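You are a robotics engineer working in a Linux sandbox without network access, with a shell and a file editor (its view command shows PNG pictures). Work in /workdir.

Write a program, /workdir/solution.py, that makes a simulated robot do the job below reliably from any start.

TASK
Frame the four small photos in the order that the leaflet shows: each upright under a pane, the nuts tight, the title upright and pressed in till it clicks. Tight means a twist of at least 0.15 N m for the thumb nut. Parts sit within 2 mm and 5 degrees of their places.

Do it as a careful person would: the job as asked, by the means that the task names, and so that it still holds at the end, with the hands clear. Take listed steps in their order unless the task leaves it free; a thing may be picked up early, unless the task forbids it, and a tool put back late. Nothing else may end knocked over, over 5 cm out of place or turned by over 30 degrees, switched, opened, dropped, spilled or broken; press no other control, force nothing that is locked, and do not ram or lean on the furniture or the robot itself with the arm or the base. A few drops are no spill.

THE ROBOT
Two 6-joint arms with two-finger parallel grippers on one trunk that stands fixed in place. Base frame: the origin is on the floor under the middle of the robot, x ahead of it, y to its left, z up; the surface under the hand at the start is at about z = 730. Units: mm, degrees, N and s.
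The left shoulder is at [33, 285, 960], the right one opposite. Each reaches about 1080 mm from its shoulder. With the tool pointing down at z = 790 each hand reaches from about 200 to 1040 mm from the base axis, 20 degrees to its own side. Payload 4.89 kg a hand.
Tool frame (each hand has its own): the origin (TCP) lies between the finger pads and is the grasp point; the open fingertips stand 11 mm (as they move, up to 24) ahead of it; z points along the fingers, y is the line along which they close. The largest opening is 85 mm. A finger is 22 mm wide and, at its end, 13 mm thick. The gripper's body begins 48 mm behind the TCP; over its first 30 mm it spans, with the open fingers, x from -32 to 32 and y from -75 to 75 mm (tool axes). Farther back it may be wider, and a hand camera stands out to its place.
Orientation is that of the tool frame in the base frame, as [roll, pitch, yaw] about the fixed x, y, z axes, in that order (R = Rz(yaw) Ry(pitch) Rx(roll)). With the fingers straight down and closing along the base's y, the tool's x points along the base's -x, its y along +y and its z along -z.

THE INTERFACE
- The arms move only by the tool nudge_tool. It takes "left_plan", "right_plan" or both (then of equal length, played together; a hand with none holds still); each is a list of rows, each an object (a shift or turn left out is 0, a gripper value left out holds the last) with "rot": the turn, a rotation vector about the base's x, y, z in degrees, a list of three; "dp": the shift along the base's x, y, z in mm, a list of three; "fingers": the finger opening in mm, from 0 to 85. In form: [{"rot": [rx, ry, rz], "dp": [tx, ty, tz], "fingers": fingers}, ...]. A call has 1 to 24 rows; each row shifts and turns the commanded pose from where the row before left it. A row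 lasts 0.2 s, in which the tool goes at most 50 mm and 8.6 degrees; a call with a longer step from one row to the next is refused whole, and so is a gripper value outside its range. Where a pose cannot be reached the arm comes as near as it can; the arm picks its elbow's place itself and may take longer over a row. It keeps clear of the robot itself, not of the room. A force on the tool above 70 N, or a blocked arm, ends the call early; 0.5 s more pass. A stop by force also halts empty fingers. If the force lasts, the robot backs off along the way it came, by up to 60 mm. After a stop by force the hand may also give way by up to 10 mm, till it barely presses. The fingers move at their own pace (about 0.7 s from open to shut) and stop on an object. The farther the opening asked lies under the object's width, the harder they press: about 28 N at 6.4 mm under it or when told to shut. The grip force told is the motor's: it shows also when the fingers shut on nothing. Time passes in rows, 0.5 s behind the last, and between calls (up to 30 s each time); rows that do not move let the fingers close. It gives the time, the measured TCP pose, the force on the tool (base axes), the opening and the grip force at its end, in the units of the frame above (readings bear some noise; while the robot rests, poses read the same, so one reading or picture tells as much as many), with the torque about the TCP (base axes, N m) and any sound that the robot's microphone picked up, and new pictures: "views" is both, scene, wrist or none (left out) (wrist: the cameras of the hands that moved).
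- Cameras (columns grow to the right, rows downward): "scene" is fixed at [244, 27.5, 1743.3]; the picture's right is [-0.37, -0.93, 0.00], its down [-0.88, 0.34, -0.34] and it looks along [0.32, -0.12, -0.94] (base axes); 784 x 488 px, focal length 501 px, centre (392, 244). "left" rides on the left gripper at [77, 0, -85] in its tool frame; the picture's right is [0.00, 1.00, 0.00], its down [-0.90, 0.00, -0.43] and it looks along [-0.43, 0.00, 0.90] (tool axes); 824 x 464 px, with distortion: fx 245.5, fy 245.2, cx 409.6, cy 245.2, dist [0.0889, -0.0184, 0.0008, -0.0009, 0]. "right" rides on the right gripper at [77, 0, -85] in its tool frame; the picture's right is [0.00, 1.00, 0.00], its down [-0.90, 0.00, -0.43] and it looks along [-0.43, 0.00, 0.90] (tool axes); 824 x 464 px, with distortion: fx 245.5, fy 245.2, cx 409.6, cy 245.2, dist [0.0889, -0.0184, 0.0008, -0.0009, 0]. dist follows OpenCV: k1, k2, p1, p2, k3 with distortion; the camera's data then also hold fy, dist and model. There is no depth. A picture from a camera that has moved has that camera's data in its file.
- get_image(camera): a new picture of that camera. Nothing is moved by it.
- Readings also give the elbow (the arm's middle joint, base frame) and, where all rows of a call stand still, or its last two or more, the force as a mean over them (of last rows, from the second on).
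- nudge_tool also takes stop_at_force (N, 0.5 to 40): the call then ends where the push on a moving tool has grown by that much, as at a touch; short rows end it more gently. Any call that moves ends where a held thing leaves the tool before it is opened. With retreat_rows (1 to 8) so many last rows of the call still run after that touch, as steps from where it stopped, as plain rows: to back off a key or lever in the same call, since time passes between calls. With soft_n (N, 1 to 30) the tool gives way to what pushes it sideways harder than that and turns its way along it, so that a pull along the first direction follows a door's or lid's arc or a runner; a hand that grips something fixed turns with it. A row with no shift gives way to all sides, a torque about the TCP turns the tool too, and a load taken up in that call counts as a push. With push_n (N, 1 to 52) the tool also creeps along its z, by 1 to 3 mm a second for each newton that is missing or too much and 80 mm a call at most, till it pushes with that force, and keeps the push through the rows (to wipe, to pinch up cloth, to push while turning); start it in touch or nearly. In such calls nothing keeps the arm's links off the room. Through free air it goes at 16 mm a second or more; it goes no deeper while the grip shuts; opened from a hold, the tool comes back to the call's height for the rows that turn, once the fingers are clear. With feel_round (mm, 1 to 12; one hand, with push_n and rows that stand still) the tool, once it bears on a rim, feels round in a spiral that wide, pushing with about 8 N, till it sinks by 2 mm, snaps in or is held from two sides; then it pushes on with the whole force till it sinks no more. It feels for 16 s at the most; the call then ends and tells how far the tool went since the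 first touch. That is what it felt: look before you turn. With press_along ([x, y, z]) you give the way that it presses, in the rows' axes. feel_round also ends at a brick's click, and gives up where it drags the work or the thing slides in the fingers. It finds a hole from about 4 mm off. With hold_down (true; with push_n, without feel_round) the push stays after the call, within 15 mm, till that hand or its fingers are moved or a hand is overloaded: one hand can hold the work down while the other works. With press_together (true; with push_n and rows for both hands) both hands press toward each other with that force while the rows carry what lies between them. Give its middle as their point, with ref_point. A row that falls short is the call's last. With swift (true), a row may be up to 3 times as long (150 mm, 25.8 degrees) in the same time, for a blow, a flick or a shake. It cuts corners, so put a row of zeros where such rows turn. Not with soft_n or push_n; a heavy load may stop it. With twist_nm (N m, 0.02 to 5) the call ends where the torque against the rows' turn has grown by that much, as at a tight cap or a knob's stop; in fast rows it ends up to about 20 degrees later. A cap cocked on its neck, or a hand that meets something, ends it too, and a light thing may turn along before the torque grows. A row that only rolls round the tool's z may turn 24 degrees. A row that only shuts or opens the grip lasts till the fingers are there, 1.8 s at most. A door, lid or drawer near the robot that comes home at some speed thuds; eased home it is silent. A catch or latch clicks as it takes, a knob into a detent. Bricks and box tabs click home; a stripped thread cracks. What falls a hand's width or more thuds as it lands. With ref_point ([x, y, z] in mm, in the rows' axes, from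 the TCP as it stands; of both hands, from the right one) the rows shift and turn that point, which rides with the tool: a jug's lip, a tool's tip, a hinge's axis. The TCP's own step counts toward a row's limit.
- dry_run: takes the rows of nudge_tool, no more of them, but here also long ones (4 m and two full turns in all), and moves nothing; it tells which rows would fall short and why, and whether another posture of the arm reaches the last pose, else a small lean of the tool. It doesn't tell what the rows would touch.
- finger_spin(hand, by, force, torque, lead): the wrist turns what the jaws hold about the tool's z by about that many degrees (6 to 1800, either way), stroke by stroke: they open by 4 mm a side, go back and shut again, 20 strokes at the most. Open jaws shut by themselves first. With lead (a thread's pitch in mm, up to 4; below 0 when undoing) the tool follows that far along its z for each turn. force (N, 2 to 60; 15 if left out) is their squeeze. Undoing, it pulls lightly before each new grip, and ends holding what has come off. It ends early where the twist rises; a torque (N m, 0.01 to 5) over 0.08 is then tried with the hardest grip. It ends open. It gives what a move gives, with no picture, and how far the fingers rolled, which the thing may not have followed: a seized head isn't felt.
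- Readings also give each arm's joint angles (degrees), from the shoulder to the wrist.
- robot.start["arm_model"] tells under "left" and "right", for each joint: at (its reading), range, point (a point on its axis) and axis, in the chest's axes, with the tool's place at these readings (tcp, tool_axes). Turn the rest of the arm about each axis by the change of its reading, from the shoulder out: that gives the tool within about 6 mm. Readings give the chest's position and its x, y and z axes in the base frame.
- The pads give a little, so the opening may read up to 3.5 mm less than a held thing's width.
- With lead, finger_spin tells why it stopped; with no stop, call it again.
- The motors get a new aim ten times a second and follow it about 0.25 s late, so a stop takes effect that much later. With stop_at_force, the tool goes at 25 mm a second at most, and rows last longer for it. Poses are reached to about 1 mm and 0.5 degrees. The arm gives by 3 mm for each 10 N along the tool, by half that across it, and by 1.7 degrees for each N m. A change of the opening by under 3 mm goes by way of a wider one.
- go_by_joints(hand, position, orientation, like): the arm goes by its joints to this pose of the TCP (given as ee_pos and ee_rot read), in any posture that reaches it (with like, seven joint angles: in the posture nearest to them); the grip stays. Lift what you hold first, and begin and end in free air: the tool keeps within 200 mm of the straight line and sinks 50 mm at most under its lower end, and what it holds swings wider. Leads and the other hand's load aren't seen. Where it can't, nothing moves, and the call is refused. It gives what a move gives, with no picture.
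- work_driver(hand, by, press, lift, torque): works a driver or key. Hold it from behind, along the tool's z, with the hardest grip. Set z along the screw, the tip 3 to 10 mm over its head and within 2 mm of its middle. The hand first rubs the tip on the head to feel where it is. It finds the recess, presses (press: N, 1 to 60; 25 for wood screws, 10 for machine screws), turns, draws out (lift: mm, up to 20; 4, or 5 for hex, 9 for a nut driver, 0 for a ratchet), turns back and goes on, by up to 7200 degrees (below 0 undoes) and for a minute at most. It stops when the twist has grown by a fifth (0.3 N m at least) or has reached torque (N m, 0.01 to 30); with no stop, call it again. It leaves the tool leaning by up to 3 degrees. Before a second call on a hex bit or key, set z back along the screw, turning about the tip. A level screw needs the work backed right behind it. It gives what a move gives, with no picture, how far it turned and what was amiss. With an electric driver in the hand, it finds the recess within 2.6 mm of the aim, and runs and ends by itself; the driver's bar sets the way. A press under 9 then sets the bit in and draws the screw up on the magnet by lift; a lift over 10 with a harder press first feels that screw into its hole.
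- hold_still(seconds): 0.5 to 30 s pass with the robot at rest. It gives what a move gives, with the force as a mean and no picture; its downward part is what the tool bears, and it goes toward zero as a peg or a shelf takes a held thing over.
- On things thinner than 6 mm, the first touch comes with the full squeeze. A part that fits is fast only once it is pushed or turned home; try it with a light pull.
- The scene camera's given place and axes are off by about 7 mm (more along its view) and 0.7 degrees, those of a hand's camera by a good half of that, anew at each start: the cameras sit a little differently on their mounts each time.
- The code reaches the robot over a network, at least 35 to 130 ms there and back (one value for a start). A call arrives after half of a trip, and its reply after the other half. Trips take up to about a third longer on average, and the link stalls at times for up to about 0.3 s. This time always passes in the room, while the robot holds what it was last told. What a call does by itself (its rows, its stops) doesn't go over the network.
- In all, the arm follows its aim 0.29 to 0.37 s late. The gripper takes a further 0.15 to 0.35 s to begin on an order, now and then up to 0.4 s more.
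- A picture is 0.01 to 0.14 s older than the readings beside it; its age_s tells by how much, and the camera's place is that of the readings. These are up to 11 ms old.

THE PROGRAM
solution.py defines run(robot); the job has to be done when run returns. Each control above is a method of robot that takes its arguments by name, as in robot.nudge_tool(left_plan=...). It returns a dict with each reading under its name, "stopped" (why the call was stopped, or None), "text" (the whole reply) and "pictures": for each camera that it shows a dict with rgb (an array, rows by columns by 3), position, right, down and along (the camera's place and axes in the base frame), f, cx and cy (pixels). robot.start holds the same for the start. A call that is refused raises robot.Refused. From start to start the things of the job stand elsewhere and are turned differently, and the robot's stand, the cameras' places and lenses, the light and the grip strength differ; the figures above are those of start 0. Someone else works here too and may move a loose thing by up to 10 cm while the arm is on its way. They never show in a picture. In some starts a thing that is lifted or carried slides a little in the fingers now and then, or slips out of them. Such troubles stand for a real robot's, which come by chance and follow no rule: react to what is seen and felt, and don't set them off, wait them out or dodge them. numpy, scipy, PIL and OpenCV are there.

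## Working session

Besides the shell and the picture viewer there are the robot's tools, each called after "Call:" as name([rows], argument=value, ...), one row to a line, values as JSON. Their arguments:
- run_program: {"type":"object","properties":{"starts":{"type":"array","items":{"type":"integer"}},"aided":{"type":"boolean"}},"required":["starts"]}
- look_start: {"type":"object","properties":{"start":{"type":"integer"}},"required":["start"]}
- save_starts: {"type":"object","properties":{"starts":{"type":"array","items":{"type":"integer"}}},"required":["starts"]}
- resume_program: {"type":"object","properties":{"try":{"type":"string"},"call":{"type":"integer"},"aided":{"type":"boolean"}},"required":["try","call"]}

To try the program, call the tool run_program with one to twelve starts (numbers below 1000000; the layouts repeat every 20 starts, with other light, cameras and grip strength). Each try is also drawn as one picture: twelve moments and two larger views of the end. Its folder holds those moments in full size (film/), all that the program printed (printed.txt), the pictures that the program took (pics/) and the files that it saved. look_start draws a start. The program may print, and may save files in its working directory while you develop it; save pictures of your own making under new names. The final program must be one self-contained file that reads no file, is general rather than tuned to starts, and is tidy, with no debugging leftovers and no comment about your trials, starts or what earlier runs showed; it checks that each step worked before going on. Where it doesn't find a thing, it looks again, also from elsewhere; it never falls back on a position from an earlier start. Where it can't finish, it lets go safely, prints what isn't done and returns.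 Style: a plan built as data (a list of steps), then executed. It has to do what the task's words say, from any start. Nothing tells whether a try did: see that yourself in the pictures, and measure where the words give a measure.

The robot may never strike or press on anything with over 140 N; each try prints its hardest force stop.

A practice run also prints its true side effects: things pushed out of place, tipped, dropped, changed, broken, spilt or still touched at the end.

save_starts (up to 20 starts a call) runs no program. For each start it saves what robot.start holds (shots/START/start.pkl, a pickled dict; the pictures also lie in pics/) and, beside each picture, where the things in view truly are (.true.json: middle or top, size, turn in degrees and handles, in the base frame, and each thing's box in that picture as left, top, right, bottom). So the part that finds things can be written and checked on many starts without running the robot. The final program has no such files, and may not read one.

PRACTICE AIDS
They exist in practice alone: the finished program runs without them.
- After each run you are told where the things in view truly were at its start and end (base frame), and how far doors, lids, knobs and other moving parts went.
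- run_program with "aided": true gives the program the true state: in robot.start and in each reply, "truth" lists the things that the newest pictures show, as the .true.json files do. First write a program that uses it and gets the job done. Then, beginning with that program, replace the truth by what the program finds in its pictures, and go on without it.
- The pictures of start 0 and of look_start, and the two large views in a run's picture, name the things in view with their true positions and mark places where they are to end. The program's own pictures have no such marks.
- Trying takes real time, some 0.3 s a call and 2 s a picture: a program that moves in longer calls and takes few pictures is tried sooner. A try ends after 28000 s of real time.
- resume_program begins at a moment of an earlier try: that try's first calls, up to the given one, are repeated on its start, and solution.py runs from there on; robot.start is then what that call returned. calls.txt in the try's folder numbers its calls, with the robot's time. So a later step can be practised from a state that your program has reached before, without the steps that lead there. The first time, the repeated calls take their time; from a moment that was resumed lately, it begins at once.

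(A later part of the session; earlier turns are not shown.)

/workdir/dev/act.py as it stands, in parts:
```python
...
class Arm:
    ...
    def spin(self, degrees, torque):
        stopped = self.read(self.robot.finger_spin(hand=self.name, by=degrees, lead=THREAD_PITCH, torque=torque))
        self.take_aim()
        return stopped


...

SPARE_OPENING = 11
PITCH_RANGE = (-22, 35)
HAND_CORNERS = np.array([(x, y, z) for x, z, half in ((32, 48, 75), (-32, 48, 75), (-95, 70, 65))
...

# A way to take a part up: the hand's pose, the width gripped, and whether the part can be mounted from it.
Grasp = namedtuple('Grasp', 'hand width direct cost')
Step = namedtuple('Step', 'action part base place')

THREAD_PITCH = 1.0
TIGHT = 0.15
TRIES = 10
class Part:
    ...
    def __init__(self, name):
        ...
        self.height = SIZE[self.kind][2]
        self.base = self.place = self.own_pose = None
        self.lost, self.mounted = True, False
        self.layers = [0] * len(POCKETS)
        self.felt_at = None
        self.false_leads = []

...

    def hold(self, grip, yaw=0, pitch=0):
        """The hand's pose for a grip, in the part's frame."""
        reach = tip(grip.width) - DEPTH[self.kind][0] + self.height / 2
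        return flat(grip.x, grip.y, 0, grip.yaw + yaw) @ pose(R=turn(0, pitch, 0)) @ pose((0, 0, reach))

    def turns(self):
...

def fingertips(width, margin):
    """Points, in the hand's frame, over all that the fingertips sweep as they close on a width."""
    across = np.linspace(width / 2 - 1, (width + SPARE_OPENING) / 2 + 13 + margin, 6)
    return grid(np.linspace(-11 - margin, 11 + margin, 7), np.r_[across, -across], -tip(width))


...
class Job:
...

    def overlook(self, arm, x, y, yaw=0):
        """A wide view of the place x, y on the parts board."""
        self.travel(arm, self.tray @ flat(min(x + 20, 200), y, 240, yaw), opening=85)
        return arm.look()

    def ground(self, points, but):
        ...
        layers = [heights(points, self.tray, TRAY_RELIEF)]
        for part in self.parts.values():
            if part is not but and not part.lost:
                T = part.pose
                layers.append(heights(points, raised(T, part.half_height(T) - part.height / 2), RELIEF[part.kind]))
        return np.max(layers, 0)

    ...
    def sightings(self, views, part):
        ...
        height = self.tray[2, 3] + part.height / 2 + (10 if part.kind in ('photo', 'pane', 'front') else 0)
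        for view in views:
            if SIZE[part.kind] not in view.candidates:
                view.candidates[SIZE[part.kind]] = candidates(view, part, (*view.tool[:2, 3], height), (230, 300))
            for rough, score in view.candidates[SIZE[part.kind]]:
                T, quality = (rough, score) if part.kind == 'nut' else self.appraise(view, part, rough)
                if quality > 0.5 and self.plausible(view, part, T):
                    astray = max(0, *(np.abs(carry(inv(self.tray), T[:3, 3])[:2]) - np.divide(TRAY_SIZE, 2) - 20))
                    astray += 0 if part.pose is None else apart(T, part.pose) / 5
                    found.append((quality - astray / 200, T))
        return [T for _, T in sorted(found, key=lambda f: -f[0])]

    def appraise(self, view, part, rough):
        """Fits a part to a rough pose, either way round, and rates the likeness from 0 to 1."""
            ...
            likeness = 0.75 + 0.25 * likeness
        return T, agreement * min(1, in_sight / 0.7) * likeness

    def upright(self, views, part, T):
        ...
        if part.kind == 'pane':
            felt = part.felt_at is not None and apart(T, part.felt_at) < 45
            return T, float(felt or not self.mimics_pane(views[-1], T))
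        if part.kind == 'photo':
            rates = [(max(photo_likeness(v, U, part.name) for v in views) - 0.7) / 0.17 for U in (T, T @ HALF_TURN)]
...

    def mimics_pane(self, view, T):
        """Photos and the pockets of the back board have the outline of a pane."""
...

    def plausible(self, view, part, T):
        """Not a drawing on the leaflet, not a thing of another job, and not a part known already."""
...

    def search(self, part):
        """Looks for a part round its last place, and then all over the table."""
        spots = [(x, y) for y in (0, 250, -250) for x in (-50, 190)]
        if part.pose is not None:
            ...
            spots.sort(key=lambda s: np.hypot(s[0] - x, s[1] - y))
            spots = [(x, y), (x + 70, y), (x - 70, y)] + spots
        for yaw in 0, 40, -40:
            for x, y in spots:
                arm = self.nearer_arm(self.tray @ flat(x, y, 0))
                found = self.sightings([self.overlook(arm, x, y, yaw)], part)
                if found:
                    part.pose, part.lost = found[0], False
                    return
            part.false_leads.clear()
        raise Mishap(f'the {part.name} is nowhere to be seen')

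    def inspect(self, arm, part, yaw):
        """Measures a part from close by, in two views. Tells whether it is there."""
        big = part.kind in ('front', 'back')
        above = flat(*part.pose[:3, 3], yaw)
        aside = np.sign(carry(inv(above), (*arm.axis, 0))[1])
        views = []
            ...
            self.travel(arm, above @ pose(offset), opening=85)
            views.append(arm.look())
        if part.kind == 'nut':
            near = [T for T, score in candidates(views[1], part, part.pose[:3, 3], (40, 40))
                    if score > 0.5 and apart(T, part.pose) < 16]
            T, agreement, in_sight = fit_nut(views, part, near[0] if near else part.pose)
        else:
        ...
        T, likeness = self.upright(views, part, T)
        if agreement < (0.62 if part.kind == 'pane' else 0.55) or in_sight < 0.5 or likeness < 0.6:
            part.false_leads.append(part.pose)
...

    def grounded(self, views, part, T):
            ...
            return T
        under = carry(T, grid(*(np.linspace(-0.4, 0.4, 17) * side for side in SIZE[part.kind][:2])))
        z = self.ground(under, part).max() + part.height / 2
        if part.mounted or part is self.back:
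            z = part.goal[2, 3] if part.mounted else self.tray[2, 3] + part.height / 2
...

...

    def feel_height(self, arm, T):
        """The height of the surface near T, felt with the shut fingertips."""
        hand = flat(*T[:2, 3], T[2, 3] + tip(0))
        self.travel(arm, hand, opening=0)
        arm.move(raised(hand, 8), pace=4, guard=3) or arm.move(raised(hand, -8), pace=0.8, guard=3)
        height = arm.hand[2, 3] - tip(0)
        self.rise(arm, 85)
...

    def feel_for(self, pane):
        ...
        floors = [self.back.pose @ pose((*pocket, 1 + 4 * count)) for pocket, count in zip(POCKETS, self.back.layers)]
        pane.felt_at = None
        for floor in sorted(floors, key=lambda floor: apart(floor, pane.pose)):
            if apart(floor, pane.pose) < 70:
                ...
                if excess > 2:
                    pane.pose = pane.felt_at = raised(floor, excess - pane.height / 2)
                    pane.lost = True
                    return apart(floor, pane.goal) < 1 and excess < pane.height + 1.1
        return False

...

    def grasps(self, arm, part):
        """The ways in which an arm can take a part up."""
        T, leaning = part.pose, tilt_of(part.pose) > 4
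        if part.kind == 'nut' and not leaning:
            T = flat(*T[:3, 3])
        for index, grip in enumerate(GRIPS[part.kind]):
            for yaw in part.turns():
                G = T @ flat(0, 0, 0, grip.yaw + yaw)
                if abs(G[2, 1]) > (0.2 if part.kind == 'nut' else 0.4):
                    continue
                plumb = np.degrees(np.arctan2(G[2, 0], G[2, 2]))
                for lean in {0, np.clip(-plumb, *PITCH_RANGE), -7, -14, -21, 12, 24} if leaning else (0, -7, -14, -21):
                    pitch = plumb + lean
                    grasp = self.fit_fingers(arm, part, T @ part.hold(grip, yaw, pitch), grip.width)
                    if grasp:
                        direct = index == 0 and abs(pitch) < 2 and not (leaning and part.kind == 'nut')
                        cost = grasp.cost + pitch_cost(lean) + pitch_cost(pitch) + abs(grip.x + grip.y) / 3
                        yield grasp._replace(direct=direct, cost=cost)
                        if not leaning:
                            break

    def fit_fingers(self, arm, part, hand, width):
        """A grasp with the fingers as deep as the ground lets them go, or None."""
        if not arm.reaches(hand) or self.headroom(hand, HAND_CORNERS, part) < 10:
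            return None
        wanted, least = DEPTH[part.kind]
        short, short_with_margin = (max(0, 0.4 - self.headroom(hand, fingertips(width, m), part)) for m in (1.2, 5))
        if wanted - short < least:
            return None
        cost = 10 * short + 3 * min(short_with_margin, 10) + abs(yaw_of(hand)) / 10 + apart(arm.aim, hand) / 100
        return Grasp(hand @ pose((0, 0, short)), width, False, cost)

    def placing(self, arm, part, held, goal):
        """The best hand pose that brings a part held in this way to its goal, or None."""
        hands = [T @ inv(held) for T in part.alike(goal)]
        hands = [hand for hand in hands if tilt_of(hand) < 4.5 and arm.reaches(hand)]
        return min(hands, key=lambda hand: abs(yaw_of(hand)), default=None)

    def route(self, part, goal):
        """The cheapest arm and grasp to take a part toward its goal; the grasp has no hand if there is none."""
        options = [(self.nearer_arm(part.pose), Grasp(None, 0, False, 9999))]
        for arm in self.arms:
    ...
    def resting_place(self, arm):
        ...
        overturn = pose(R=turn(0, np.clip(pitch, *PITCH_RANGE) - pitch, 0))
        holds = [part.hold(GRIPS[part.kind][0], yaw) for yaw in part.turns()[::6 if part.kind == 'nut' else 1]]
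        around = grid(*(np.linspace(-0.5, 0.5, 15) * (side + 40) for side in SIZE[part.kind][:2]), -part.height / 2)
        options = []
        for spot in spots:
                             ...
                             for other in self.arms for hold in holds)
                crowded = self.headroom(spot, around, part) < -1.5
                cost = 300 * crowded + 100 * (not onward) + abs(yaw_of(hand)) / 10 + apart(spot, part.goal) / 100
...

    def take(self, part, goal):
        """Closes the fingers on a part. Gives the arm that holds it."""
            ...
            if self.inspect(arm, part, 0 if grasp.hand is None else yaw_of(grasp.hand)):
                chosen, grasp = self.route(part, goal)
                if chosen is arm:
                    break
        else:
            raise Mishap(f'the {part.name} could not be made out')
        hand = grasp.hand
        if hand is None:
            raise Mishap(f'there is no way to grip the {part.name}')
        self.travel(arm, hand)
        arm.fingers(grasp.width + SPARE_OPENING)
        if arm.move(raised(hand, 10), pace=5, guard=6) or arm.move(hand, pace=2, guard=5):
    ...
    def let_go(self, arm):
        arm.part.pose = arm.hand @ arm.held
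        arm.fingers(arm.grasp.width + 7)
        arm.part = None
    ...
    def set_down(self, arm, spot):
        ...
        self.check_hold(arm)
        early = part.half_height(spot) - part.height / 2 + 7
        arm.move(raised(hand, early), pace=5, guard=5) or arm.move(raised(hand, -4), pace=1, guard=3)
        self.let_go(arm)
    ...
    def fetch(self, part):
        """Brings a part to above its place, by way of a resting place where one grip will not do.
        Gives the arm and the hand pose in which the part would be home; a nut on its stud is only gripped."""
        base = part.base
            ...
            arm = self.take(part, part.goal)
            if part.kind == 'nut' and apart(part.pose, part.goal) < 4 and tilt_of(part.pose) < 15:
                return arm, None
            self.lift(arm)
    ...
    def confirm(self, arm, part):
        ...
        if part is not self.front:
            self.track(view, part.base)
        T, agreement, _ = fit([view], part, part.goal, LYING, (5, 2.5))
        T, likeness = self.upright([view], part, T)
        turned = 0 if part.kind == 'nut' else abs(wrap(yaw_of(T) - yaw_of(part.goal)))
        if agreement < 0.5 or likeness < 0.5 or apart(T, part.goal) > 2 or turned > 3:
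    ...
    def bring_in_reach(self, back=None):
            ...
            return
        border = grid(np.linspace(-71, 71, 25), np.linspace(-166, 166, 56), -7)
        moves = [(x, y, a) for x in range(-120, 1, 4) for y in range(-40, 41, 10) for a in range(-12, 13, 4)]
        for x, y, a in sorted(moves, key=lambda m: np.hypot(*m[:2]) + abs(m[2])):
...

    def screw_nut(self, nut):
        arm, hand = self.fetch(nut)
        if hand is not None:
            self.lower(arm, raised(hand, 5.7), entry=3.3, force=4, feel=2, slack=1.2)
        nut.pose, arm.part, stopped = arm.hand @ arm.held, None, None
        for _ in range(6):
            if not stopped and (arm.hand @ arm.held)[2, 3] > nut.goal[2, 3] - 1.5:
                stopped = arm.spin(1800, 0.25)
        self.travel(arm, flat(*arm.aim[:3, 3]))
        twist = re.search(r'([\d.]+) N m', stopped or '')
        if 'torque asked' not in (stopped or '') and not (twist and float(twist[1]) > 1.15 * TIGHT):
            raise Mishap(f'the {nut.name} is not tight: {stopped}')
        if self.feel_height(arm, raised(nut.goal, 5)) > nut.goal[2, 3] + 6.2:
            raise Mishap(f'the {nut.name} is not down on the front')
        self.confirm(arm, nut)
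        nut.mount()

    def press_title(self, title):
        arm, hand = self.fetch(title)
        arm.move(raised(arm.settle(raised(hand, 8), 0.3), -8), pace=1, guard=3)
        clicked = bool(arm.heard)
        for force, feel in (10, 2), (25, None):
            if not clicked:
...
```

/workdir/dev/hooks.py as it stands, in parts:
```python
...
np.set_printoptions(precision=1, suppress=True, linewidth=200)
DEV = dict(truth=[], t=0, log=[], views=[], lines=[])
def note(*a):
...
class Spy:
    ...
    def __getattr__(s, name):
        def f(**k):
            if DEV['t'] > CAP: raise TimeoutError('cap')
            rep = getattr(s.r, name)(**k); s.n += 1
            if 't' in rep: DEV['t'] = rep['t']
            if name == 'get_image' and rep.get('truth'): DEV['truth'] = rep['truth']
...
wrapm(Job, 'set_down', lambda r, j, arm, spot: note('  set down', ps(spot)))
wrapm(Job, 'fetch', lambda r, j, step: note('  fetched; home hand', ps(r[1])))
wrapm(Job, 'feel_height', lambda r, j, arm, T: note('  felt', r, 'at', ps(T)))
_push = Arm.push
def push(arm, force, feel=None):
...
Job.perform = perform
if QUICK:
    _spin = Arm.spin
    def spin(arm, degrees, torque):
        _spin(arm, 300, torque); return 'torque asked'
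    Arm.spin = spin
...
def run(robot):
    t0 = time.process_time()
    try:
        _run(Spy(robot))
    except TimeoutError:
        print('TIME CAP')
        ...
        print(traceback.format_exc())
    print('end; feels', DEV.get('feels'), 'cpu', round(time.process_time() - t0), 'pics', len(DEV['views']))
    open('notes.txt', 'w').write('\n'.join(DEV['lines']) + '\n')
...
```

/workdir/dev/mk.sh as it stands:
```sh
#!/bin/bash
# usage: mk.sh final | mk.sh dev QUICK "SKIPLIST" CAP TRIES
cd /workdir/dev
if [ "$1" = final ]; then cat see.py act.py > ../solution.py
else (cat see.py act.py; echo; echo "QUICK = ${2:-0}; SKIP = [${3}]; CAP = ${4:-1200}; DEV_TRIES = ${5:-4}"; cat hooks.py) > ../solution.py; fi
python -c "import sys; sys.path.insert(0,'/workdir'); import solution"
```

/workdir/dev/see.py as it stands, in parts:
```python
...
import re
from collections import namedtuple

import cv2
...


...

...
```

```bash
cd /workdir/dev; cat > crop.py <<'EOF'
"""crop.py run kind half k... : zoomed crops round the true part nearest to the hand"""
import sys; sys.path.insert(0,'/workdir/dev')
from show import *
run, kind, half = sys.argv[1], sys.argv[2], float(sys.argv[3])
vs, pics = load(run); ims = []
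for k in sys.argv[4:]:
    v, d = view(vs, pics, int(k))
    T = min(truth(d, kind), key=lambda T: apart(T, d['hand']))
    uv = v.project(carry(T, [(x, y, 0) for x in (-half, half) for y in (-half, half)]))
    lo, hi = np.maximum(uv.min(0), 0).astype(int), uv.max(0).astype(int)
    im = v.rgb[lo[1]:hi[1], lo[0]:hi[0]].astype(np.uint8)[..., ::-1]
    s = min(700 / im.shape[1], 520 / im.shape[0]); im = cv2.resize(im, None, fx=s, fy=s, interpolation=cv2.INTER_CUBIC)
    c = np.zeros((525, 705, 3), np.uint8); c[:im.shape[0], :im.shape[1]] = im[:525, :705]; ims.append(c)
if len(ims) % 2: ims.append(ims[0] * 0)
cv2.imwrite('/tmp/v.png', np.vstack([np.hstack(ims[i:i+2]) for i in range(0, len(ims), 2)]))
EOF
python crop.py 012_start49 pane 75 44 45 46 47
```

```text
(no output)
```

View /tmp/v.png

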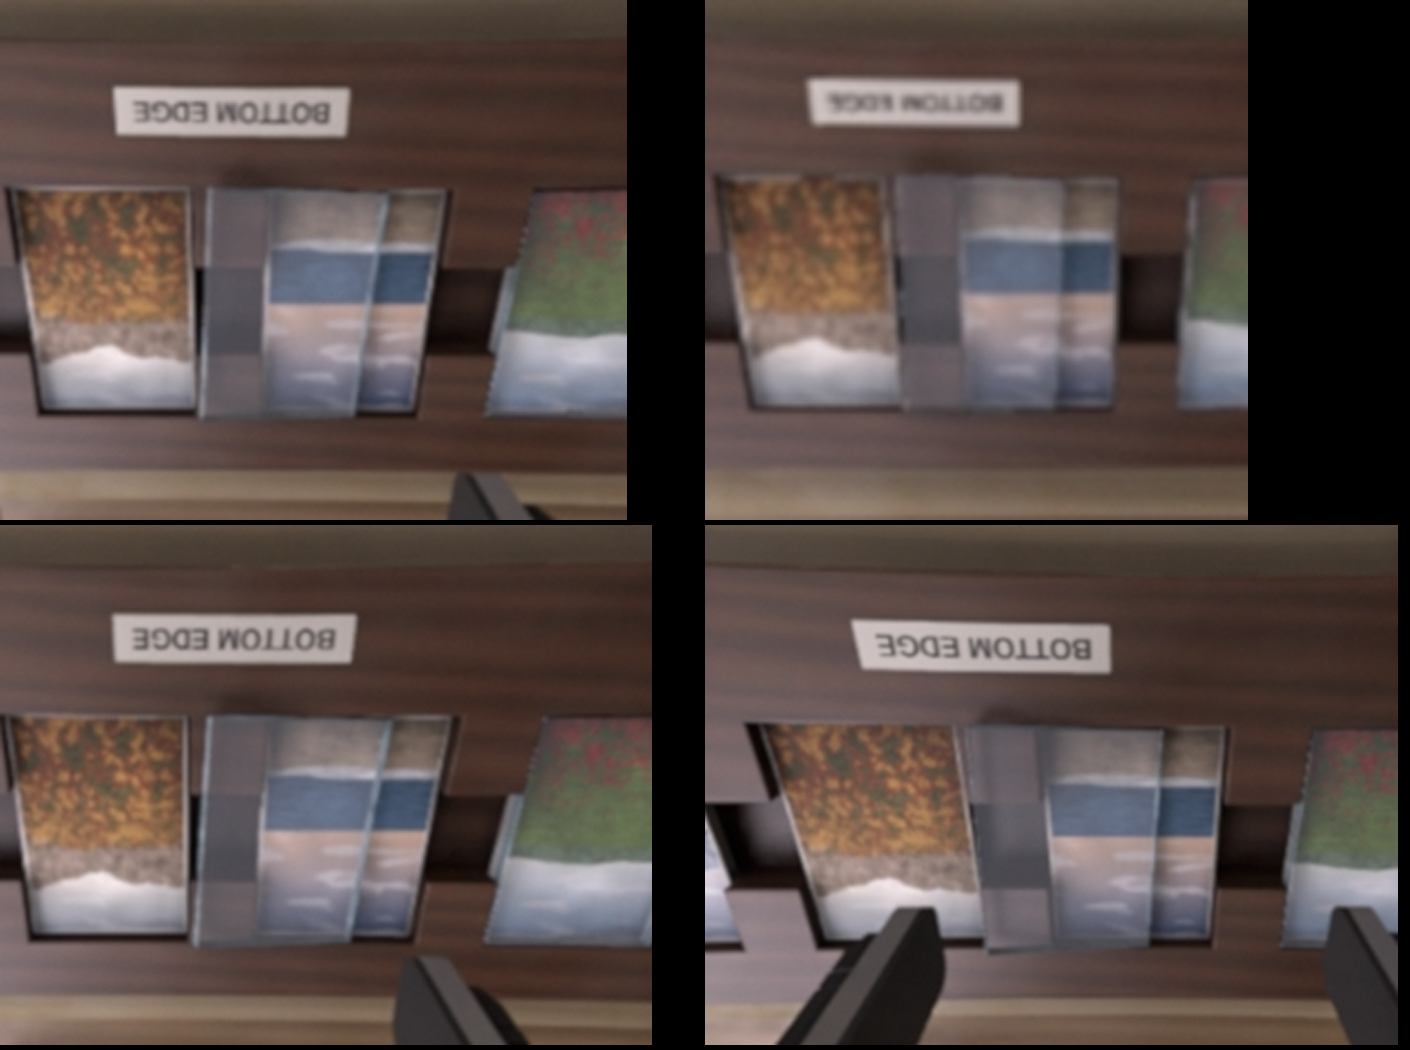

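```bash
cd /workdir/dev; cat > e4.py <<'EOF'
import sys; sys.path.insert(0,'/workdir/dev')
from show import *
def hide_rims(v, B, m=1.0):
    for px, py in POCKETS:
        for (x, y), (a, b) in [((s * 36, 0), (m, 26)) for s in (1, -1)] + [((0, s * 25), (37, m)) for s in (1, -1)]:
            v.hide(carry(B, [(px + x + i * a, py + y + j * b, z) for i in (1, -1) for j in (1, -1) for z in (5, 9)]))
run = sys.argv[1]; vs, pics = load(run)
np.set_printoptions(precision=1, suppress=True)
for k in map(int, sys.argv[2:]):
    v, d = view(vs, pics, k); B = raised(truth(d, 'back')[0], 0.5); hide_rims(v, B)
    T0 = min(truth(d, 'pane'), key=lambda T: apart(T, d['hand']))
    print('view', k, 'true', T0[:3, 3], yaw_of(T0), 'own fit', [np.round(x, 2) for x in fit([v], P('pane'), T0, ANYHOW, (5, 2.5))[1:]])
    for T, s in candidates(v, P('pane'), (*d['hand'][:2, 3], 756), (100, 120))[:6]:
        U, a, i = fit([v], P('pane'), T, (20, 20, 5, 0.01, 0.01, 9))
        print('   ', T[:3, 3], round(s, 2), '->', (U - T0)[:3, 3], round(wrap(yaw_of(U) - yaw_of(T0), 180), 1), round(a, 2), round(i, 2))
EOF
python e4.py 012_start49 43 44 45 46 47
```

```text
view 43 true [796. -86. 758.] -3.0000000000000004 own fit [np.float64(0.74), np.float64(0.5)]
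    [785.8 -84.5 756. ] 0.41 -> [-6.5  0.7 -3.5] 0.6 0.43 0.8
    [ 773.8 -154.5  756. ] 0.4 -> [-21.3 -72.2   1.4] 88.8 0.33 0.93
    [ 775.8 -142.5  756. ] 0.39 -> [-20.2 -57.8   1.8] -89.6 0.39 0.98
    [ 771.8 -100.5  756. ] 0.39 -> [-21.6 -12.4  -9.1] -80.6 0.24 0.93
    [755.8 -96.5 756. ] 0.39 -> [-35.8 -11.5   1. ] -87.5 0.45 0.93
    [801.8 -84.5 756. ] 0.38 -> [ 0.  -1.9  2. ] 1.0 0.69 0.43
view 44 true [796. -86. 758.] -3.0000000000000004 own fit [np.float64(0.76), np.float64(0.56)]
    [800.4 -84.5 756. ] 0.45 -> [ 0.4 -0.2  0.8] 0.7 0.74 0.54
    [784.4 -84.5 756. ] 0.42 -> [-7.3 -0.   1. ] 0.5 0.53 0.91
    [772.4 -98.5 756. ] 0.41 -> [-21.3 -12.4  -9.6] -80.1 0.22 0.93
    [ 776.4 -146.5  756. ] 0.41 -> [-18.  -61.7  -2.9] -84.7 0.31 0.67
    [878.4 -60.5 756. ] 0.38 -> [84.2 24.8 -1.6] -87.4 0.34 0.78
    [772.4 -74.5 756. ] 0.38 -> [-25.8  11.4  -6.6] -87.5 0.41 0.98
view 45 true [796. -86. 758.] -3.0000000000000004 own fit [np.float64(0.65), np.float64(0.41)]
    [828.   11.2 756. ] 0.48 -> [29.9 99.8 -2.9] -88.4 0.34 0.81
    [828.   -4.8 756. ] 0.43 -> [29.1 79.5 -1.9] -88.8 0.33 0.69
    [762.   -0.8 756. ] 0.38 -> [-29.4  90.    4.9] 1.0 0.36 0.61
    [756.  -94.8 756. ] 0.37 -> [-36.3  -9.3   5.2] -87.2 0.5 0.94
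    [772.  -98.8 756. ] 0.36 -> [-23.5  -7.9  -6.2] -79.9 0.23 0.93
    [818.   -0.8 756. ] 0.36 -> [21.4 92.2 -0.8] 2.2 0.23 0.54
view 46 true [796. -86. 758.] -3.0000000000000004 own fit [np.float64(0.75), np.float64(0.54)]
    [800.7 -85.  756. ] 0.48 -> [ 1.2 -0.5 -0.7] 0.4 0.64 0.52
    [784.7 -85.  756. ] 0.44 -> [-6.5  0.  -1.6] 0.6 0.52 0.83
    [770.7 -99.  756. ] 0.42 -> [-21.  -12.5  -9. ] -80.3 0.19 0.94
    [ 774.7 -145.   756. ] 0.41 -> [-19.8 -57.9   1. ] -88.9 0.44 0.81
    [770.7 -85.  756. ] 0.39 -> [-24.4   0.8  -2. ] 1.0 0.45 0.93
    [750.7 -25.  756. ] 0.37 -> [-42.6  61.7  -5.1] -87.9 0.24 0.91
view 47 true [796. -86. 758.] -3.0000000000000004 own fit [np.float64(0.69), np.float64(0.5)]
    [771.  -96.7 756. ] 0.43 -> [-28.7 -10.   -1.9] -88.3 0.26 0.93
    [ 773.  -120.7  756. ] 0.39 -> [-16.3 -38.5  -9.3] -89.1 0.29 0.93
    [827.  -28.7 756. ] 0.37 -> [28.2 59.4 -0.9] -86.7 0.52 0.72
    [761.   -0.7 756. ] 0.37 -> [-31.7  87.6   2.1] 3.2 0.32 0.61
    [751.  -96.7 756. ] 0.35 -> [-44.7  -9.1   1.3] -89.0 0.33 0.94
    [751.   19.3 756. ] 0.35 -> [-42.5 109.1  -4.2] -87.2 0.15 0.96
```

```bash
cd /workdir/dev; python - <<'EOF'
s = open('act.py').read()
def rep(a, b, n=1):
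    global s
    assert s.count(a) == n, (s.count(a), a)
    s = s.replace(a, b)

rep("""        stopped = self.read(self.robot.finger_spin(hand=self.name, by=degrees, lead=THREAD_PITCH, torque=torque))
        self.take_aim()
        return stopped
""", """        \"\"\"Screws on what is between the fingers. Gives why it stopped, if it did, and the thread's advance.\"\"\"
        reply = self.robot.finger_spin(hand=self.name, by=degrees, lead=THREAD_PITCH, torque=torque)
        stopped = self.read(reply)
        self.take_aim()
        return stopped, reply.get('fingers rolled', 0) / 360 * THREAD_PITCH

    def drag(self, shift, force):
        \"\"\"Slides the fingertips level while they press down.\"\"\"
        count = int(norm(shift) / 2) + 1
        self.nudge([{'dp': (shift / count).tolist()}] * count, push_n=force)
        self.take_aim()
""")
rep("""SPARE_OPENING = 11
""", """SPARE_OPENINGS = (11, 5)
""")
rep("""# A way to take a part up: the hand's pose, the width gripped, and whether the part can be mounted from it.
Grasp = namedtuple('Grasp', 'hand width direct cost')
""", """# A way to take a part up: the hand's pose, the width gripped, the opening before that,
# and whether the part can be mounted from it.
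Grasp = namedtuple('Grasp', 'hand width opening direct cost')
""")
rep("""        self.lost, self.mounted = True, False
""", """        self.lost, self.mounted, self.threaded = True, False, False
""")
rep("""def fingertips(width, margin):
    \"\"\"Points, in the hand's frame, over all that the fingertips sweep as they close on a width.\"\"\"
    across = np.linspace(width / 2 - 1, (width + SPARE_OPENING) / 2 + 13 + margin, 6)
""", """def footprint(part, margin=0):
    \"\"\"Points, in a part's frame, all over its underside.\"\"\"
    points = grid(*(np.linspace(-0.5, 0.5, 25) * (side + 2 * margin) for side in SIZE[part.kind][:2]), -part.height / 2)
    return points[norm(points[:, :2], axis=1) < 11 + margin] if part.kind == 'nut' else points


def fingertips(width, opening, margin):
    \"\"\"Points, in the hand's frame, over all that the fingertips sweep as they close on a width.\"\"\"
    across = np.linspace(width / 2 - 1, opening / 2 + 13 + margin, 6)
""")
rep("""        under = carry(T, grid(*(np.linspace(-0.4, 0.4, 17) * side for side in SIZE[part.kind][:2])))
        z = self.ground(under, part).max() + part.height / 2
""", """        z = self.ground(carry(T, footprint(part, -3)), part).max() + part.height / 2
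""")
rep("""        around = grid(*(np.linspace(-0.5, 0.5, 15) * (side + 40) for side in SIZE[part.kind][:2]), -part.height / 2)
""", "")
rep("self.headroom(spot, around, part) < -1.5", "self.headroom(spot, footprint(part, 20), part) < -1.5")
rep("""        border = grid(np.linspace(-71, 71, 25), np.linspace(-166, 166, 56), -7)
""", """        border = grid(np.linspace(-71, 71, 25), np.linspace(-166, 166, 56), -7)
""")

# grasps
a = s.index("    def grasps(self, arm, part):"); b = s.index("    def placing(self")
s = s[:a] + '''    def grasps(self, arm, part):
        """The ways in which an arm can take a part up."""
        T, leaning = part.pose, tilt_of(part.pose) > 4
        if part.kind == 'nut' and not leaning:
            T = flat(*T[:3, 3])
        for grip, yaw in product(GRIPS[part.kind], part.turns()):
            G = T @ flat(grip.x, grip.y, 0, grip.yaw + yaw)
            plumb, roll = np.degrees([np.arctan2(G[2, 0], G[2, 2]), np.arcsin(G[2, 1])])
            if abs(roll) > (12 if part.kind == 'nut' else 30):
                continue
            leans = {0, np.clip(-plumb, *PITCH_RANGE), -7, -14, -21, 12, 24} if leaning else (0, -7, -14, -21)
            skews = (0, np.clip(roll, -17, 17)) if abs(roll) > 2 and part.kind != 'nut' else (0,)
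            for lean, skew in product(leans, skews):
                pitch = plumb + lean
                hand = G @ pose((0, 0, -grip.width / 2 * abs(np.radians(skew))), turn(-skew, 0, 0)) @ part.hold(grip, pitch)
                grasp = self.fit_fingers(arm, part, hand, grip.width)
                if grasp:
                    direct = grip is GRIPS[part.kind][0] and max(abs(pitch), abs(skew)) < 2
                    cost = pitch_cost(lean) + pitch_cost(pitch) + abs(skew) / 2 + abs(grip.x + grip.y) / 3
                    yield grasp._replace(direct=direct and not (leaning and part.kind == 'nut'), cost=grasp.cost + cost)
                    if not leaning:
                        break

    def fit_fingers(self, arm, part, hand, width):
        """A grasp with the fingers as deep as the ground lets them go, or None."""
        if not arm.reaches(hand) or self.headroom(hand, HAND_CORNERS, part) < 10:
            return None
        wanted, least = DEPTH[part.kind]
        for opening in np.add(width, SPARE_OPENINGS):
            short, short_with_margin = (max(0, 0.4 - self.headroom(hand, fingertips(width, opening, margin), part))
                                        for margin in (1.2, 5))
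            if wanted - short >= least:
                cost = 10 * short + 3 * min(short_with_margin, 10) + 200 / (opening - width)
                cost += abs(yaw_of(hand)) / 10 + apart(arm.aim, hand) / 100
                return Grasp(hand @ pose((0, 0, short)), width, float(opening), False, cost)

''' + s[b:]
rep("""    def hold(self, grip, yaw=0, pitch=0):
        \"\"\"The hand's pose for a grip, in the part's frame.\"\"\"
        reach = tip(grip.width) - DEPTH[self.kind][0] + self.height / 2
        return flat(grip.x, grip.y, 0, grip.yaw + yaw) @ pose(R=turn(0, pitch, 0)) @ pose((0, 0, reach))
""", """    def hold(self, grip, pitch=0):
        \"\"\"The hand's pose as seen from the place of a grip.\"\"\"
        return pose(R=turn(0, pitch, 0)) @ pose((0, 0, tip(grip.width) - DEPTH[self.kind][0] + self.height / 2))
""")
rep("""        holds = [part.hold(GRIPS[part.kind][0], yaw) for yaw in part.turns()[::6 if part.kind == 'nut' else 1]]
""", """        grip = GRIPS[part.kind][0]
        holds = [flat(0, 0, 0, grip.yaw + yaw) @ part.hold(grip) for yaw in (0, 180)]
""")
rep("Grasp(None, 0, False, 9999)", "Grasp(None, 0, 0, False, 9999)")
rep("arm.fingers(grasp.width + SPARE_OPENING)", "arm.fingers(grasp.opening)")
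rep("arm.fingers(arm.grasp.width + 7)", "arm.fingers(min(arm.grasp.width + 7, arm.grasp.opening))")
rep("part.height / 2 + 7\n", "part.height / 2 + 12\n")

rep("""                chosen, grasp = self.route(part, goal)
                if chosen is arm:
                    break
        else:
            raise Mishap(f'the {part.name} could not be made out')
        hand = grasp.hand
        if hand is None:
            raise Mishap(f'there is no way to grip the {part.name}')
""", """                chosen, grasp = self.route(part, goal)
                if grasp.hand is None:
                    self.draw_out(part, goal)
                elif chosen is arm:
                    break
        else:
            raise Mishap(f'the {part.name} could not be taken up')
        hand = grasp.hand
""")
rep("""    def take(self, part, goal):""", """    def draw_out(self, part, goal):
        \"\"\"Slides a hemmed-in part, under the shut fingertips, to where it can be gripped.\"\"\"
        T, options = part.pose, []
        sunk = min(0, self.headroom(T, footprint(part, -1), part))
        for way in range(0, 360, 30):
            for distance in 5, 10, 16, 24, 34:
                shift = turn(0, 0, way)[:, 0] * distance
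                part.pose = shifted(T, np.r_[shift, 0, 0, 0])
                if self.headroom(part.pose, footprint(part, -1), part) < sunk - 2:
                    break
                options.append((self.route(part, goal)[1].cost - distance / 100, shift))
        part.pose = T
        if not options:
            raise Mishap(f'there is no way to grip the {part.name}')
        shift = min(options, key=lambda option: option[0])[1]
        arm = self.nearer_arm(T)
        self.touch(arm, shifted(T, np.r_[5 * shift[:2] / norm(shift), part.half_height(T), 0, 0, 0]))
        arm.drag(shift, 3)
        self.rise(arm, 85)
        part.pose = shifted(T, np.r_[shift, 0, 0, 0])

    def take(self, part, goal):""")
rep("""    def feel_height(self, arm, T):
        \"\"\"The height of the surface near T, felt with the shut fingertips.\"\"\"
        hand = flat(*T[:2, 3], T[2, 3] + tip(0))
        self.travel(arm, hand, opening=0)
        arm.move(raised(hand, 8), pace=4, guard=3) or arm.move(raised(hand, -8), pace=0.8, guard=3)
""", """    def touch(self, arm, T):
        \"\"\"Sets the shut fingertips on the surface near T.\"\"\"
        hand = flat(*T[:2, 3], T[2, 3] + tip(0))
        self.travel(arm, hand, opening=0)
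        arm.move(raised(hand, 8), pace=4, guard=3) or arm.move(raised(hand, -8), pace=0.8, guard=3)

    def feel_height(self, arm, T):
        self.touch(arm, T)
""")
rep("""            if part.kind == 'nut' and apart(part.pose, part.goal) < 4 and tilt_of(part.pose) < 15:
""", """            if part.threaded and apart(part.pose, part.goal) < 6:
""")
rep("a nut on its stud is only gripped", "a nut on its thread is only gripped")
rep("""            self.track(view, part.base)
        T, agreement, _ = fit([view], part, part.goal""", """            self.track(view, part.base)
        if part.base.lost:
            self.locate(part.base)
        T, agreement, _ = fit([view], part, part.goal""")
a = s.index("    def screw_nut(self, nut):"); b = s.index("    def press_title(self")
s = s[:a] + '''    def screw_nut(self, nut):
        arm, hand = self.fetch(nut)
        if hand is not None:
            self.lower(arm, raised(hand, THREAD_LENGTH), entry=3.3, force=4, feel=2, slack=1.2)
        nut.pose, nut.threaded, arm.part = arm.hand @ arm.held, True, None
        ahead = nut.pose[2, 3] - nut.goal[2, 3]
        for _ in range(4):
            stopped, advance = arm.spin(1800, 0.25)
            if stopped:
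                break
            ahead = max(ahead - advance, 0.7)
            arm.move(raised(arm.aim, nut.goal[2, 3] + ahead - (arm.aim @ arm.held)[2, 3]))
        self.locate(self.front)
        gap = self.feel_height(arm, raised(nut.goal, 9)) - nut.goal[2, 3] - nut.height / 2
        nut.pose, nut.threaded = raised(nut.goal, gap), gap < THREAD_LENGTH - 1
        twist = re.search(r'([\\d.]+) N m', stopped or '')
        if gap > 1.2 or not ('torque asked' in (stopped or '') or twist and float(twist[1]) > 1.15 * TIGHT):
            raise Mishap(f'the {nut.name} is not tight')
        self.confirm(arm, nut)
        nut.mount()

''' + s[b:]
rep("THREAD_PITCH = 1.0\n", "THREAD_PITCH, THREAD_LENGTH = 1.0, 5.7\n")

# panes over the back
rep("""    def overlook(self, arm, x, y, yaw=0):
        \"\"\"A wide view of the place x, y on the parts board.\"\"\"
        self.travel(arm, self.tray @ flat(min(x + 20, 200), y, 240, yaw), opening=85)
        return arm.look()
""", """    def overlook(self, arm, x, y, yaw=0, height=240):
        \"\"\"A wide view of the place x, y on the parts board.\"\"\"
        self.travel(arm, self.tray @ flat(min(x + 20, 200), y, height, yaw), opening=85)
        return arm.look()
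""")
rep("""        for view in views:
            if SIZE[part.kind] not in view.candidates:
                view.candidates[SIZE[part.kind]] = candidates(view, part, (*view.tool[:2, 3], height), (230, 300))
            for rough, score in view.candidates[SIZE[part.kind]]:
                T, quality""", """        for view in views:
            if part.kind not in view.candidates:
                if part.kind == 'pane' and not self.back.lost:
                    view.hide_pockets(self.back.pose)
                view.candidates[part.kind] = candidates(view, part, (*view.tool[:2, 3], height), (230, 300))
            for rough, score in view.candidates[part.kind]:
                if part.kind in ('nut', 'title'):
                    rough = self.landed(view, part, rough)
                T, quality""")
rep("""    def appraise(self, view, part, rough):""", """    def landed(self, view, part, T):
        \"\"\"T slid along the line of sight to where the part would rest on what lies there.\"\"\"
        eye = view.camera[:3, 3]
        line = eye + np.outer(np.linspace(0.7, 1.2, 120), T[:3, 3] - eye)
        return pose(line[np.argmax(line[:, 2] - part.height / 2 < self.ground(line, part))], T[:3, :3])

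    def appraise(self, view, part, rough):""")
rep("agreement * min(1, in_sight / 0.7) * likeness", "agreement * min(1, in_sight / (0.4 if part.kind == 'pane' else 0.7)) * likeness")
rep("""            felt = part.felt_at is not None and apart(T, part.felt_at) < 45
            return T, float(felt or not self.mimics_pane(views[-1], T))
""", """            loose = [name for name in PHOTOS if not self.parts[name].mounted]
            return T, float(all(photo_likeness(views[-1], U, name) < 0.8 for name in loose for U in (T, T @ HALF_TURN)))
""")
a = s.index("    def mimics_pane(self"); b = s.index("    def plausible(self")
s = s[:a] + s[b:]
rep("""            spots = [(x, y), (x + 70, y), (x - 70, y)] + spots
        for yaw in 0, 40, -40:
            for x, y in spots:
                arm = self.nearer_arm(self.tray @ flat(x, y, 0))
                found = self.sightings([self.overlook(arm, x, y, yaw)], part)
                if found:
                    part.pose, part.lost = found[0], False
                    return
""", """            close = [] if part.kind in ('front', 'back') else [(x, y, 130), (x, y - 50 * np.sign(y), 130)]
            spots = close + [(x, y, 240), (x + 70, y, 240), (x - 70, y, 240)] + spots
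        for yaw in 0, 40, -40:
            for x, y, height in spots:
                arm = self.nearer_arm(self.tray @ flat(x, y, 0))
                found = self.sightings([self.overlook(arm, x, y, yaw, height)], part)
                if found:
                    part.pose, part.lost, part.felt = found[0], False, False
                    return
                if part.felt and height > 130:
                    part.lost = False
                    return
""")
rep("spots = [(x, y) for y in (0, 250, -250) for x in (-50, 190)]", "spots = [(x, y, 240) for y in (0, 250, -250) for x in (-50, 190)]")
rep("""        \"\"\"Measures a part from close by, in two views. Tells whether it is there.\"\"\"
""", """        \"\"\"Measures a part from close by, in two views. Tells whether it is there.\"\"\"
        if part.felt:
            return True
""")
rep("""            views.append(arm.look())
        if part.kind == 'nut':
            near""", """            views.append(arm.look())
            if part.kind == 'pane':
                views[-1].hide_pockets(self.back.pose)
        if part.kind == 'nut':
            near""")
rep("""        if agreement < (0.62 if part.kind == 'pane' else 0.55) or in_sight < 0.5 or likeness < 0.6:""",
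    """        if agreement < (0.55 if part.kind in ('nut', 'photo') else 0.6) or in_sight < 0.35 or likeness < 0.6:""")
rep("""        self.felt_at = None
        self.false_leads""", """        self.felt = False
        self.false_leads""")
rep("""        pane.felt_at = None
""", "")
rep("""                    pane.pose = pane.felt_at = raised(floor, excess - pane.height / 2)
                    pane.lost = True
""", """                    pane.pose, pane.lost, pane.felt = raised(floor, pane.height / 2), True, True
""")
rep("""        hand = grasp.hand
        self.travel(arm, hand)
""", """        hand, part.felt = grasp.hand, False
        self.travel(arm, hand)
""")
open('act.py', 'w').write(s)

s = open('see.py').read()
rep("from collections import namedtuple\n", "from collections import namedtuple\nfrom itertools import product\n")
rep("""    def hide_hand(self, opening):""", """    def hide_pockets(self, back):
        \"\"\"Hides the pockets' rims, which would pass for a pane's edges.\"\"\"
        for pocket, axis, side in product(POCKETS, (0, 1), (1, -1)):
            spans = [(-36, 36), (-25, 25), (5, 9)]
            spans[axis] = np.add(side * spans[axis][1], (-1, 1))
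            self.hide(carry(back, np.add(list(product(*spans)), (*pocket, 0))))

    def hide_hand(self, opening):""")
open('see.py', 'w').write(s)

h = open('hooks.py').read()
h = h.replace("note('  fetched; home hand', ps(r[1]))", "note('  fetched; home hand', r[1] is not None and ps(r[1]))")
h = h.replace("_spin(arm, 300, torque); return 'torque asked'", "_spin(arm, 100, torque); raise Quick")
h = h.replace("if QUICK:\n", """class Quick(Exception): pass
if QUICK:
    _screw = Job.screw_nut
    def screw_nut(j, nut):
        try: _screw(j, nut)
        except Quick:
            nut.mount(); j.recover(); j.locate(j.front)
    Job.screw_nut = screw_nut
""")
h = h.replace("""            rep = getattr(s.r, name)(**k); s.n += 1
""", """            drop = False
            if CHAOS and name == 'nudge_tool' and len(k) == 1 and 'job' in DEV:
                key, = k; arm = DEV['job'].arms[key[0] == 'r']; rows = k[key]
                if arm.part is not None and arm.part.kind != 'back' and len(rows) > 1 and DEV['drops'].count(arm.part.name) < MAXDROP and RNG.random() < CHAOS * min(len(rows), 10) / 16 and rows[0].get('dp', [0, 0, 0])[2] > -1:
                    i = int(len(rows) * RNG.random() ** 0.6); rows = [dict(r) for r in rows[:i + 3]]
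                    rows[i]['fingers'] = min(85, arm.grasp.width + 6); k[key] = rows; drop = True
                    DEV['drops'].append(arm.part.name)
            rep = getattr(s.r, name)(**k); s.n += 1
            if drop:
                rep = dict(s.r.nudge_tool(**{key: [{'fingers': arm.grasp.width + 8}]})); rep['stopped'] = 'TEST DROP'; s.n += 1
""")
h = h.replace("DEV = dict(truth=[],", "DEV = dict(drops=[], truth=[],")
h = h.replace("""    t0 = time.process_time()
""", """    t0 = time.process_time()
    global RNG
    RNG = np.random.default_rng(int(abs(np.sum(robot.start['left_joint angles'])) * 10 + robot.start['pictures']['left']['rgb'].sum()))
""")
h = h.replace("_push = Arm.push", "wrapm(Job, 'draw_out', lambda r, j, part, goal: print('drew out', part.name, ps(part.pose)))\n_push = Arm.push", 1)
h = h.replace("print('end; feels', DEV.get('feels'),", "print('end; feels', len(DEV.get('feels', [])),")
open('hooks.py', 'w').write(h)
m = open('mk.sh').read()
m = m.replace('DEV_TRIES = ${5:-4}"', 'DEV_TRIES = ${5:-4}; CHAOS = ${6:-0}; MAXDROP = ${7:-2}"').replace('CAP TRIES', 'CAP TRIES CHAOS MAXDROP')
open('mk.sh', 'w').write(m)
EOF
grep -n "def spin" -A8 act.py; grep -n "Quick" hooks.py
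```

```text
118:    def spin(self, degrees, torque):
119-        """Screws on what is between the fingers. Gives why it stopped, if it did, and the thread's advance."""
120-        reply = self.robot.finger_spin(hand=self.name, by=degrees, lead=THREAD_PITCH, torque=torque)
121-        stopped = self.read(reply)
122-        self.take_aim()
123-        return stopped, reply.get('fingers rolled', 0) / 360 * THREAD_PITCH
124-
125-    def drag(self, shift, force):
126-        """Slides the fingertips level while they press down."""
89:class Quick(Exception): pass
94:        except Quick:
99:        _spin(arm, 100, torque); raise Quick
```

```bash
cd /workdir/dev; python - <<'EOF'
s = open('act.py').read()
def rep(a, b, n=1):
    global s
    assert s.count(a) == n, (s.count(a), a)
    s = s.replace(a, b)
rep("""                    part.pose, part.lost, part.felt = found[0], False, False
                    return
                if part.felt and height > 130:
                    part.lost = False
                    return
""", """                    part.pose, part.lost = found[0], False
                    return
                if part.felt_at is not None and height > 130:
                    part.pose, part.lost = part.felt_at, False
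                    return
""")
rep("        if part.felt:\n", "        if part.pose is part.felt_at:\n")
rep("""        self.felt = False
""", "")
rep("self.base = self.place = self.own_pose = None", "self.base = self.place = self.own_pose = self.felt_at = None")
rep("""                    pane.pose, pane.lost, pane.felt = raised(floor, pane.height / 2), True, True
""", """                    pane.pose = pane.felt_at = raised(floor, pane.height / 2)
                    pane.lost = True
""")
rep("hand, part.felt = grasp.hand, False", "hand, part.felt_at = grasp.hand, None")
rep("""            arm.move(raised(arm.aim, nut.goal[2, 3] + ahead - (arm.aim @ arm.held)[2, 3]))
""", """            arm.move(flat(*arm.aim[:2, 3], nut.goal[2, 3] + ahead - arm.held[2, 3], yaw_of(arm.aim)))
""")
open('act.py', 'w').write(s)
EOF
./mk.sh dev 0 "'front','nut 1','nut 2','nut 3','nut 4','title'" 1300 10 0.8 2
cat > /tmp/t.py <<'EOF'
import sys, time; sys.path.insert(0, '/workdir')
from solution import *
import pickle
class R:
    start = pickle.load(open('/workdir/shots/0/start.pkl', 'rb')); Refused = Exception
j = Job(R, make_plan()); j.tray = flat(625, -50, 739)
j.back.pose, j.back.lost = flat(707, -50, 748), False
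j.front.pose, j.front.lost = flat(530, -50, 754), False
for n in PHOTOS: j.parts[n].mount()
p = j.parts['pane 2']; p.lost = False
for T in [flat(714, -14, 755), flat(714, -158, 755), pose((714, -32, 758.2), turn(-7.5, 0, 0)), pose((714, -14, 757), turn(0, 3.2, 0)), flat(714, -50, 759, 30), pose((570, 240, 748), turn(14, 10, 30))]:
    p.pose = T; t = time.time(); a, g = j.route(p, p.goal)
    print(a.name, g.hand is not None and ps(g.hand), g[1:], round(time.time() - t, 2))
j.front.mount()
n = j.parts['nut 1']; n.lost = False
for T in [flat(714, -14, 762), flat(717, -14, 762), flat(730, -6, 762), flat(714, -50, 772)]:
    n.pose = T; t = time.time(); a, g = j.route(n, n.goal)
    print(a.name, g.hand is not None and ps(g.hand), g[1:], round(time.time() - t, 2))
EOF
python /tmp/t.py
```

```text
0 left [714.  -14.  774.3] y0.0 t0.0 (50, 61.0, True, np.float64(44.03244832203291)) 0.56
0 right [ 714.  -158.   774.3] y0.0 t0.0 (50, 55.0, True, np.float64(65.13237739440414)) 0.43
0 right [714.  -44.9 773.2] y-90.0 t0.0 (72, 83.0, False, np.float64(134.92702634776225)) 2.7
0 left [714.  -14.  775.4] y0.0 t0.0 (50, 61.0, np.False_, np.float64(129.5444483220329)) 0.74
0 right [714.  -50.  777.4] y30.0 t0.0 (50, 61.0, True, np.float64(26.084821813226903)) 0.1
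0 left [578.6 247.4 760.5] y31.0 t0.2 (50, 61.0, False, np.float64(184.68268055842276)) 2.57
0 left [714.  -14.  783.1] y90.0 t0.0 (22, 33.0, True, np.float64(54.53244832203291)) 0.93
0 left [717.  -14.  783.1] y90.0 t0.0 (22, 27.0, True, np.float64(76.3652828914486)) 1.05
0 right False (0, 0, False, 9999) 0.95
0 right [714.  -50.  793.1] y0.0 t0.0 (22, 33.0, True, np.float64(20.384821813226903)) 0.22
```

```bash
cd /workdir/dev; python - <<'EOF'
s = open('see.py').read()
def rep(a, b, n=1):
    global s
    assert s.count(a) == n, (s.count(a), a)
    s = s.replace(a, b)
rep("""    return pose((x, y, z), turn(0, 0, yaw))
""", """    cos, sin = np.cos(np.radians(yaw)), np.sin(np.radians(yaw))
    return pose((x, y, z), [(cos, -sin, 0), (sin, cos, 0), (0, 0, 1)])
""")
open('see.py', 'w').write(s)
s = open('act.py').read()
rep("""        for part in self.parts.values():
            if part is not but and not part.lost:
                T = part.pose
                layers.append(heights(points, raised(T, part.half_height(T) - part.height / 2), RELIEF[part.kind]))
""", """        for part in self.parts.values():
            T = part.pose
            if part is not but and not part.lost and inside(points, T[:2, 3], [norm(SIZE[part.kind])] * 2).any():
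                layers.append(heights(points, raised(T, part.half_height(T) - part.height / 2), RELIEF[part.kind]))
""")
open('act.py', 'w').write(s)
EOF
./mk.sh dev 0 "'front','nut 1','nut 2','nut 3','nut 4','title'" 1300 10 0.8 2; python /tmp/t.py
```

```text
0 left [714.  -14.  774.3] y0.0 t0.0 (50, 61.0, True, np.float64(44.03244832203291)) 0.76
0 right [ 714.  -158.   774.3] y0.0 t0.0 (50, 55.0, True, np.float64(65.13237739440414)) 0.42
0 right [714.  -44.9 773.2] y-90.0 t0.0 (72, 83.0, False, np.float64(134.92702634776225)) 1.8
0 left [714.  -14.  775.4] y0.0 t0.0 (50, 61.0, np.False_, np.float64(129.5444483220329)) 0.66
0 right [714.  -50.  777.4] y30.0 t0.0 (50, 61.0, True, np.float64(26.084821813226903)) 0.08
0 left [578.6 247.4 760.5] y31.0 t0.2 (50, 61.0, False, np.float64(184.68268055842276)) 0.96
0 left [714.  -14.  783.1] y90.0 t0.0 (22, 33.0, True, np.float64(54.53244832203291)) 1.23
0 left [717.  -14.  783.1] y90.0 t0.0 (22, 27.0, True, np.float64(76.3652828914486)) 1.03
0 right False (0, 0, False, 9999) 0.83
0 right [714.  -50.  793.1] y0.0 t0.0 (22, 33.0, True, np.float64(20.384821813226903)) 0.24
```

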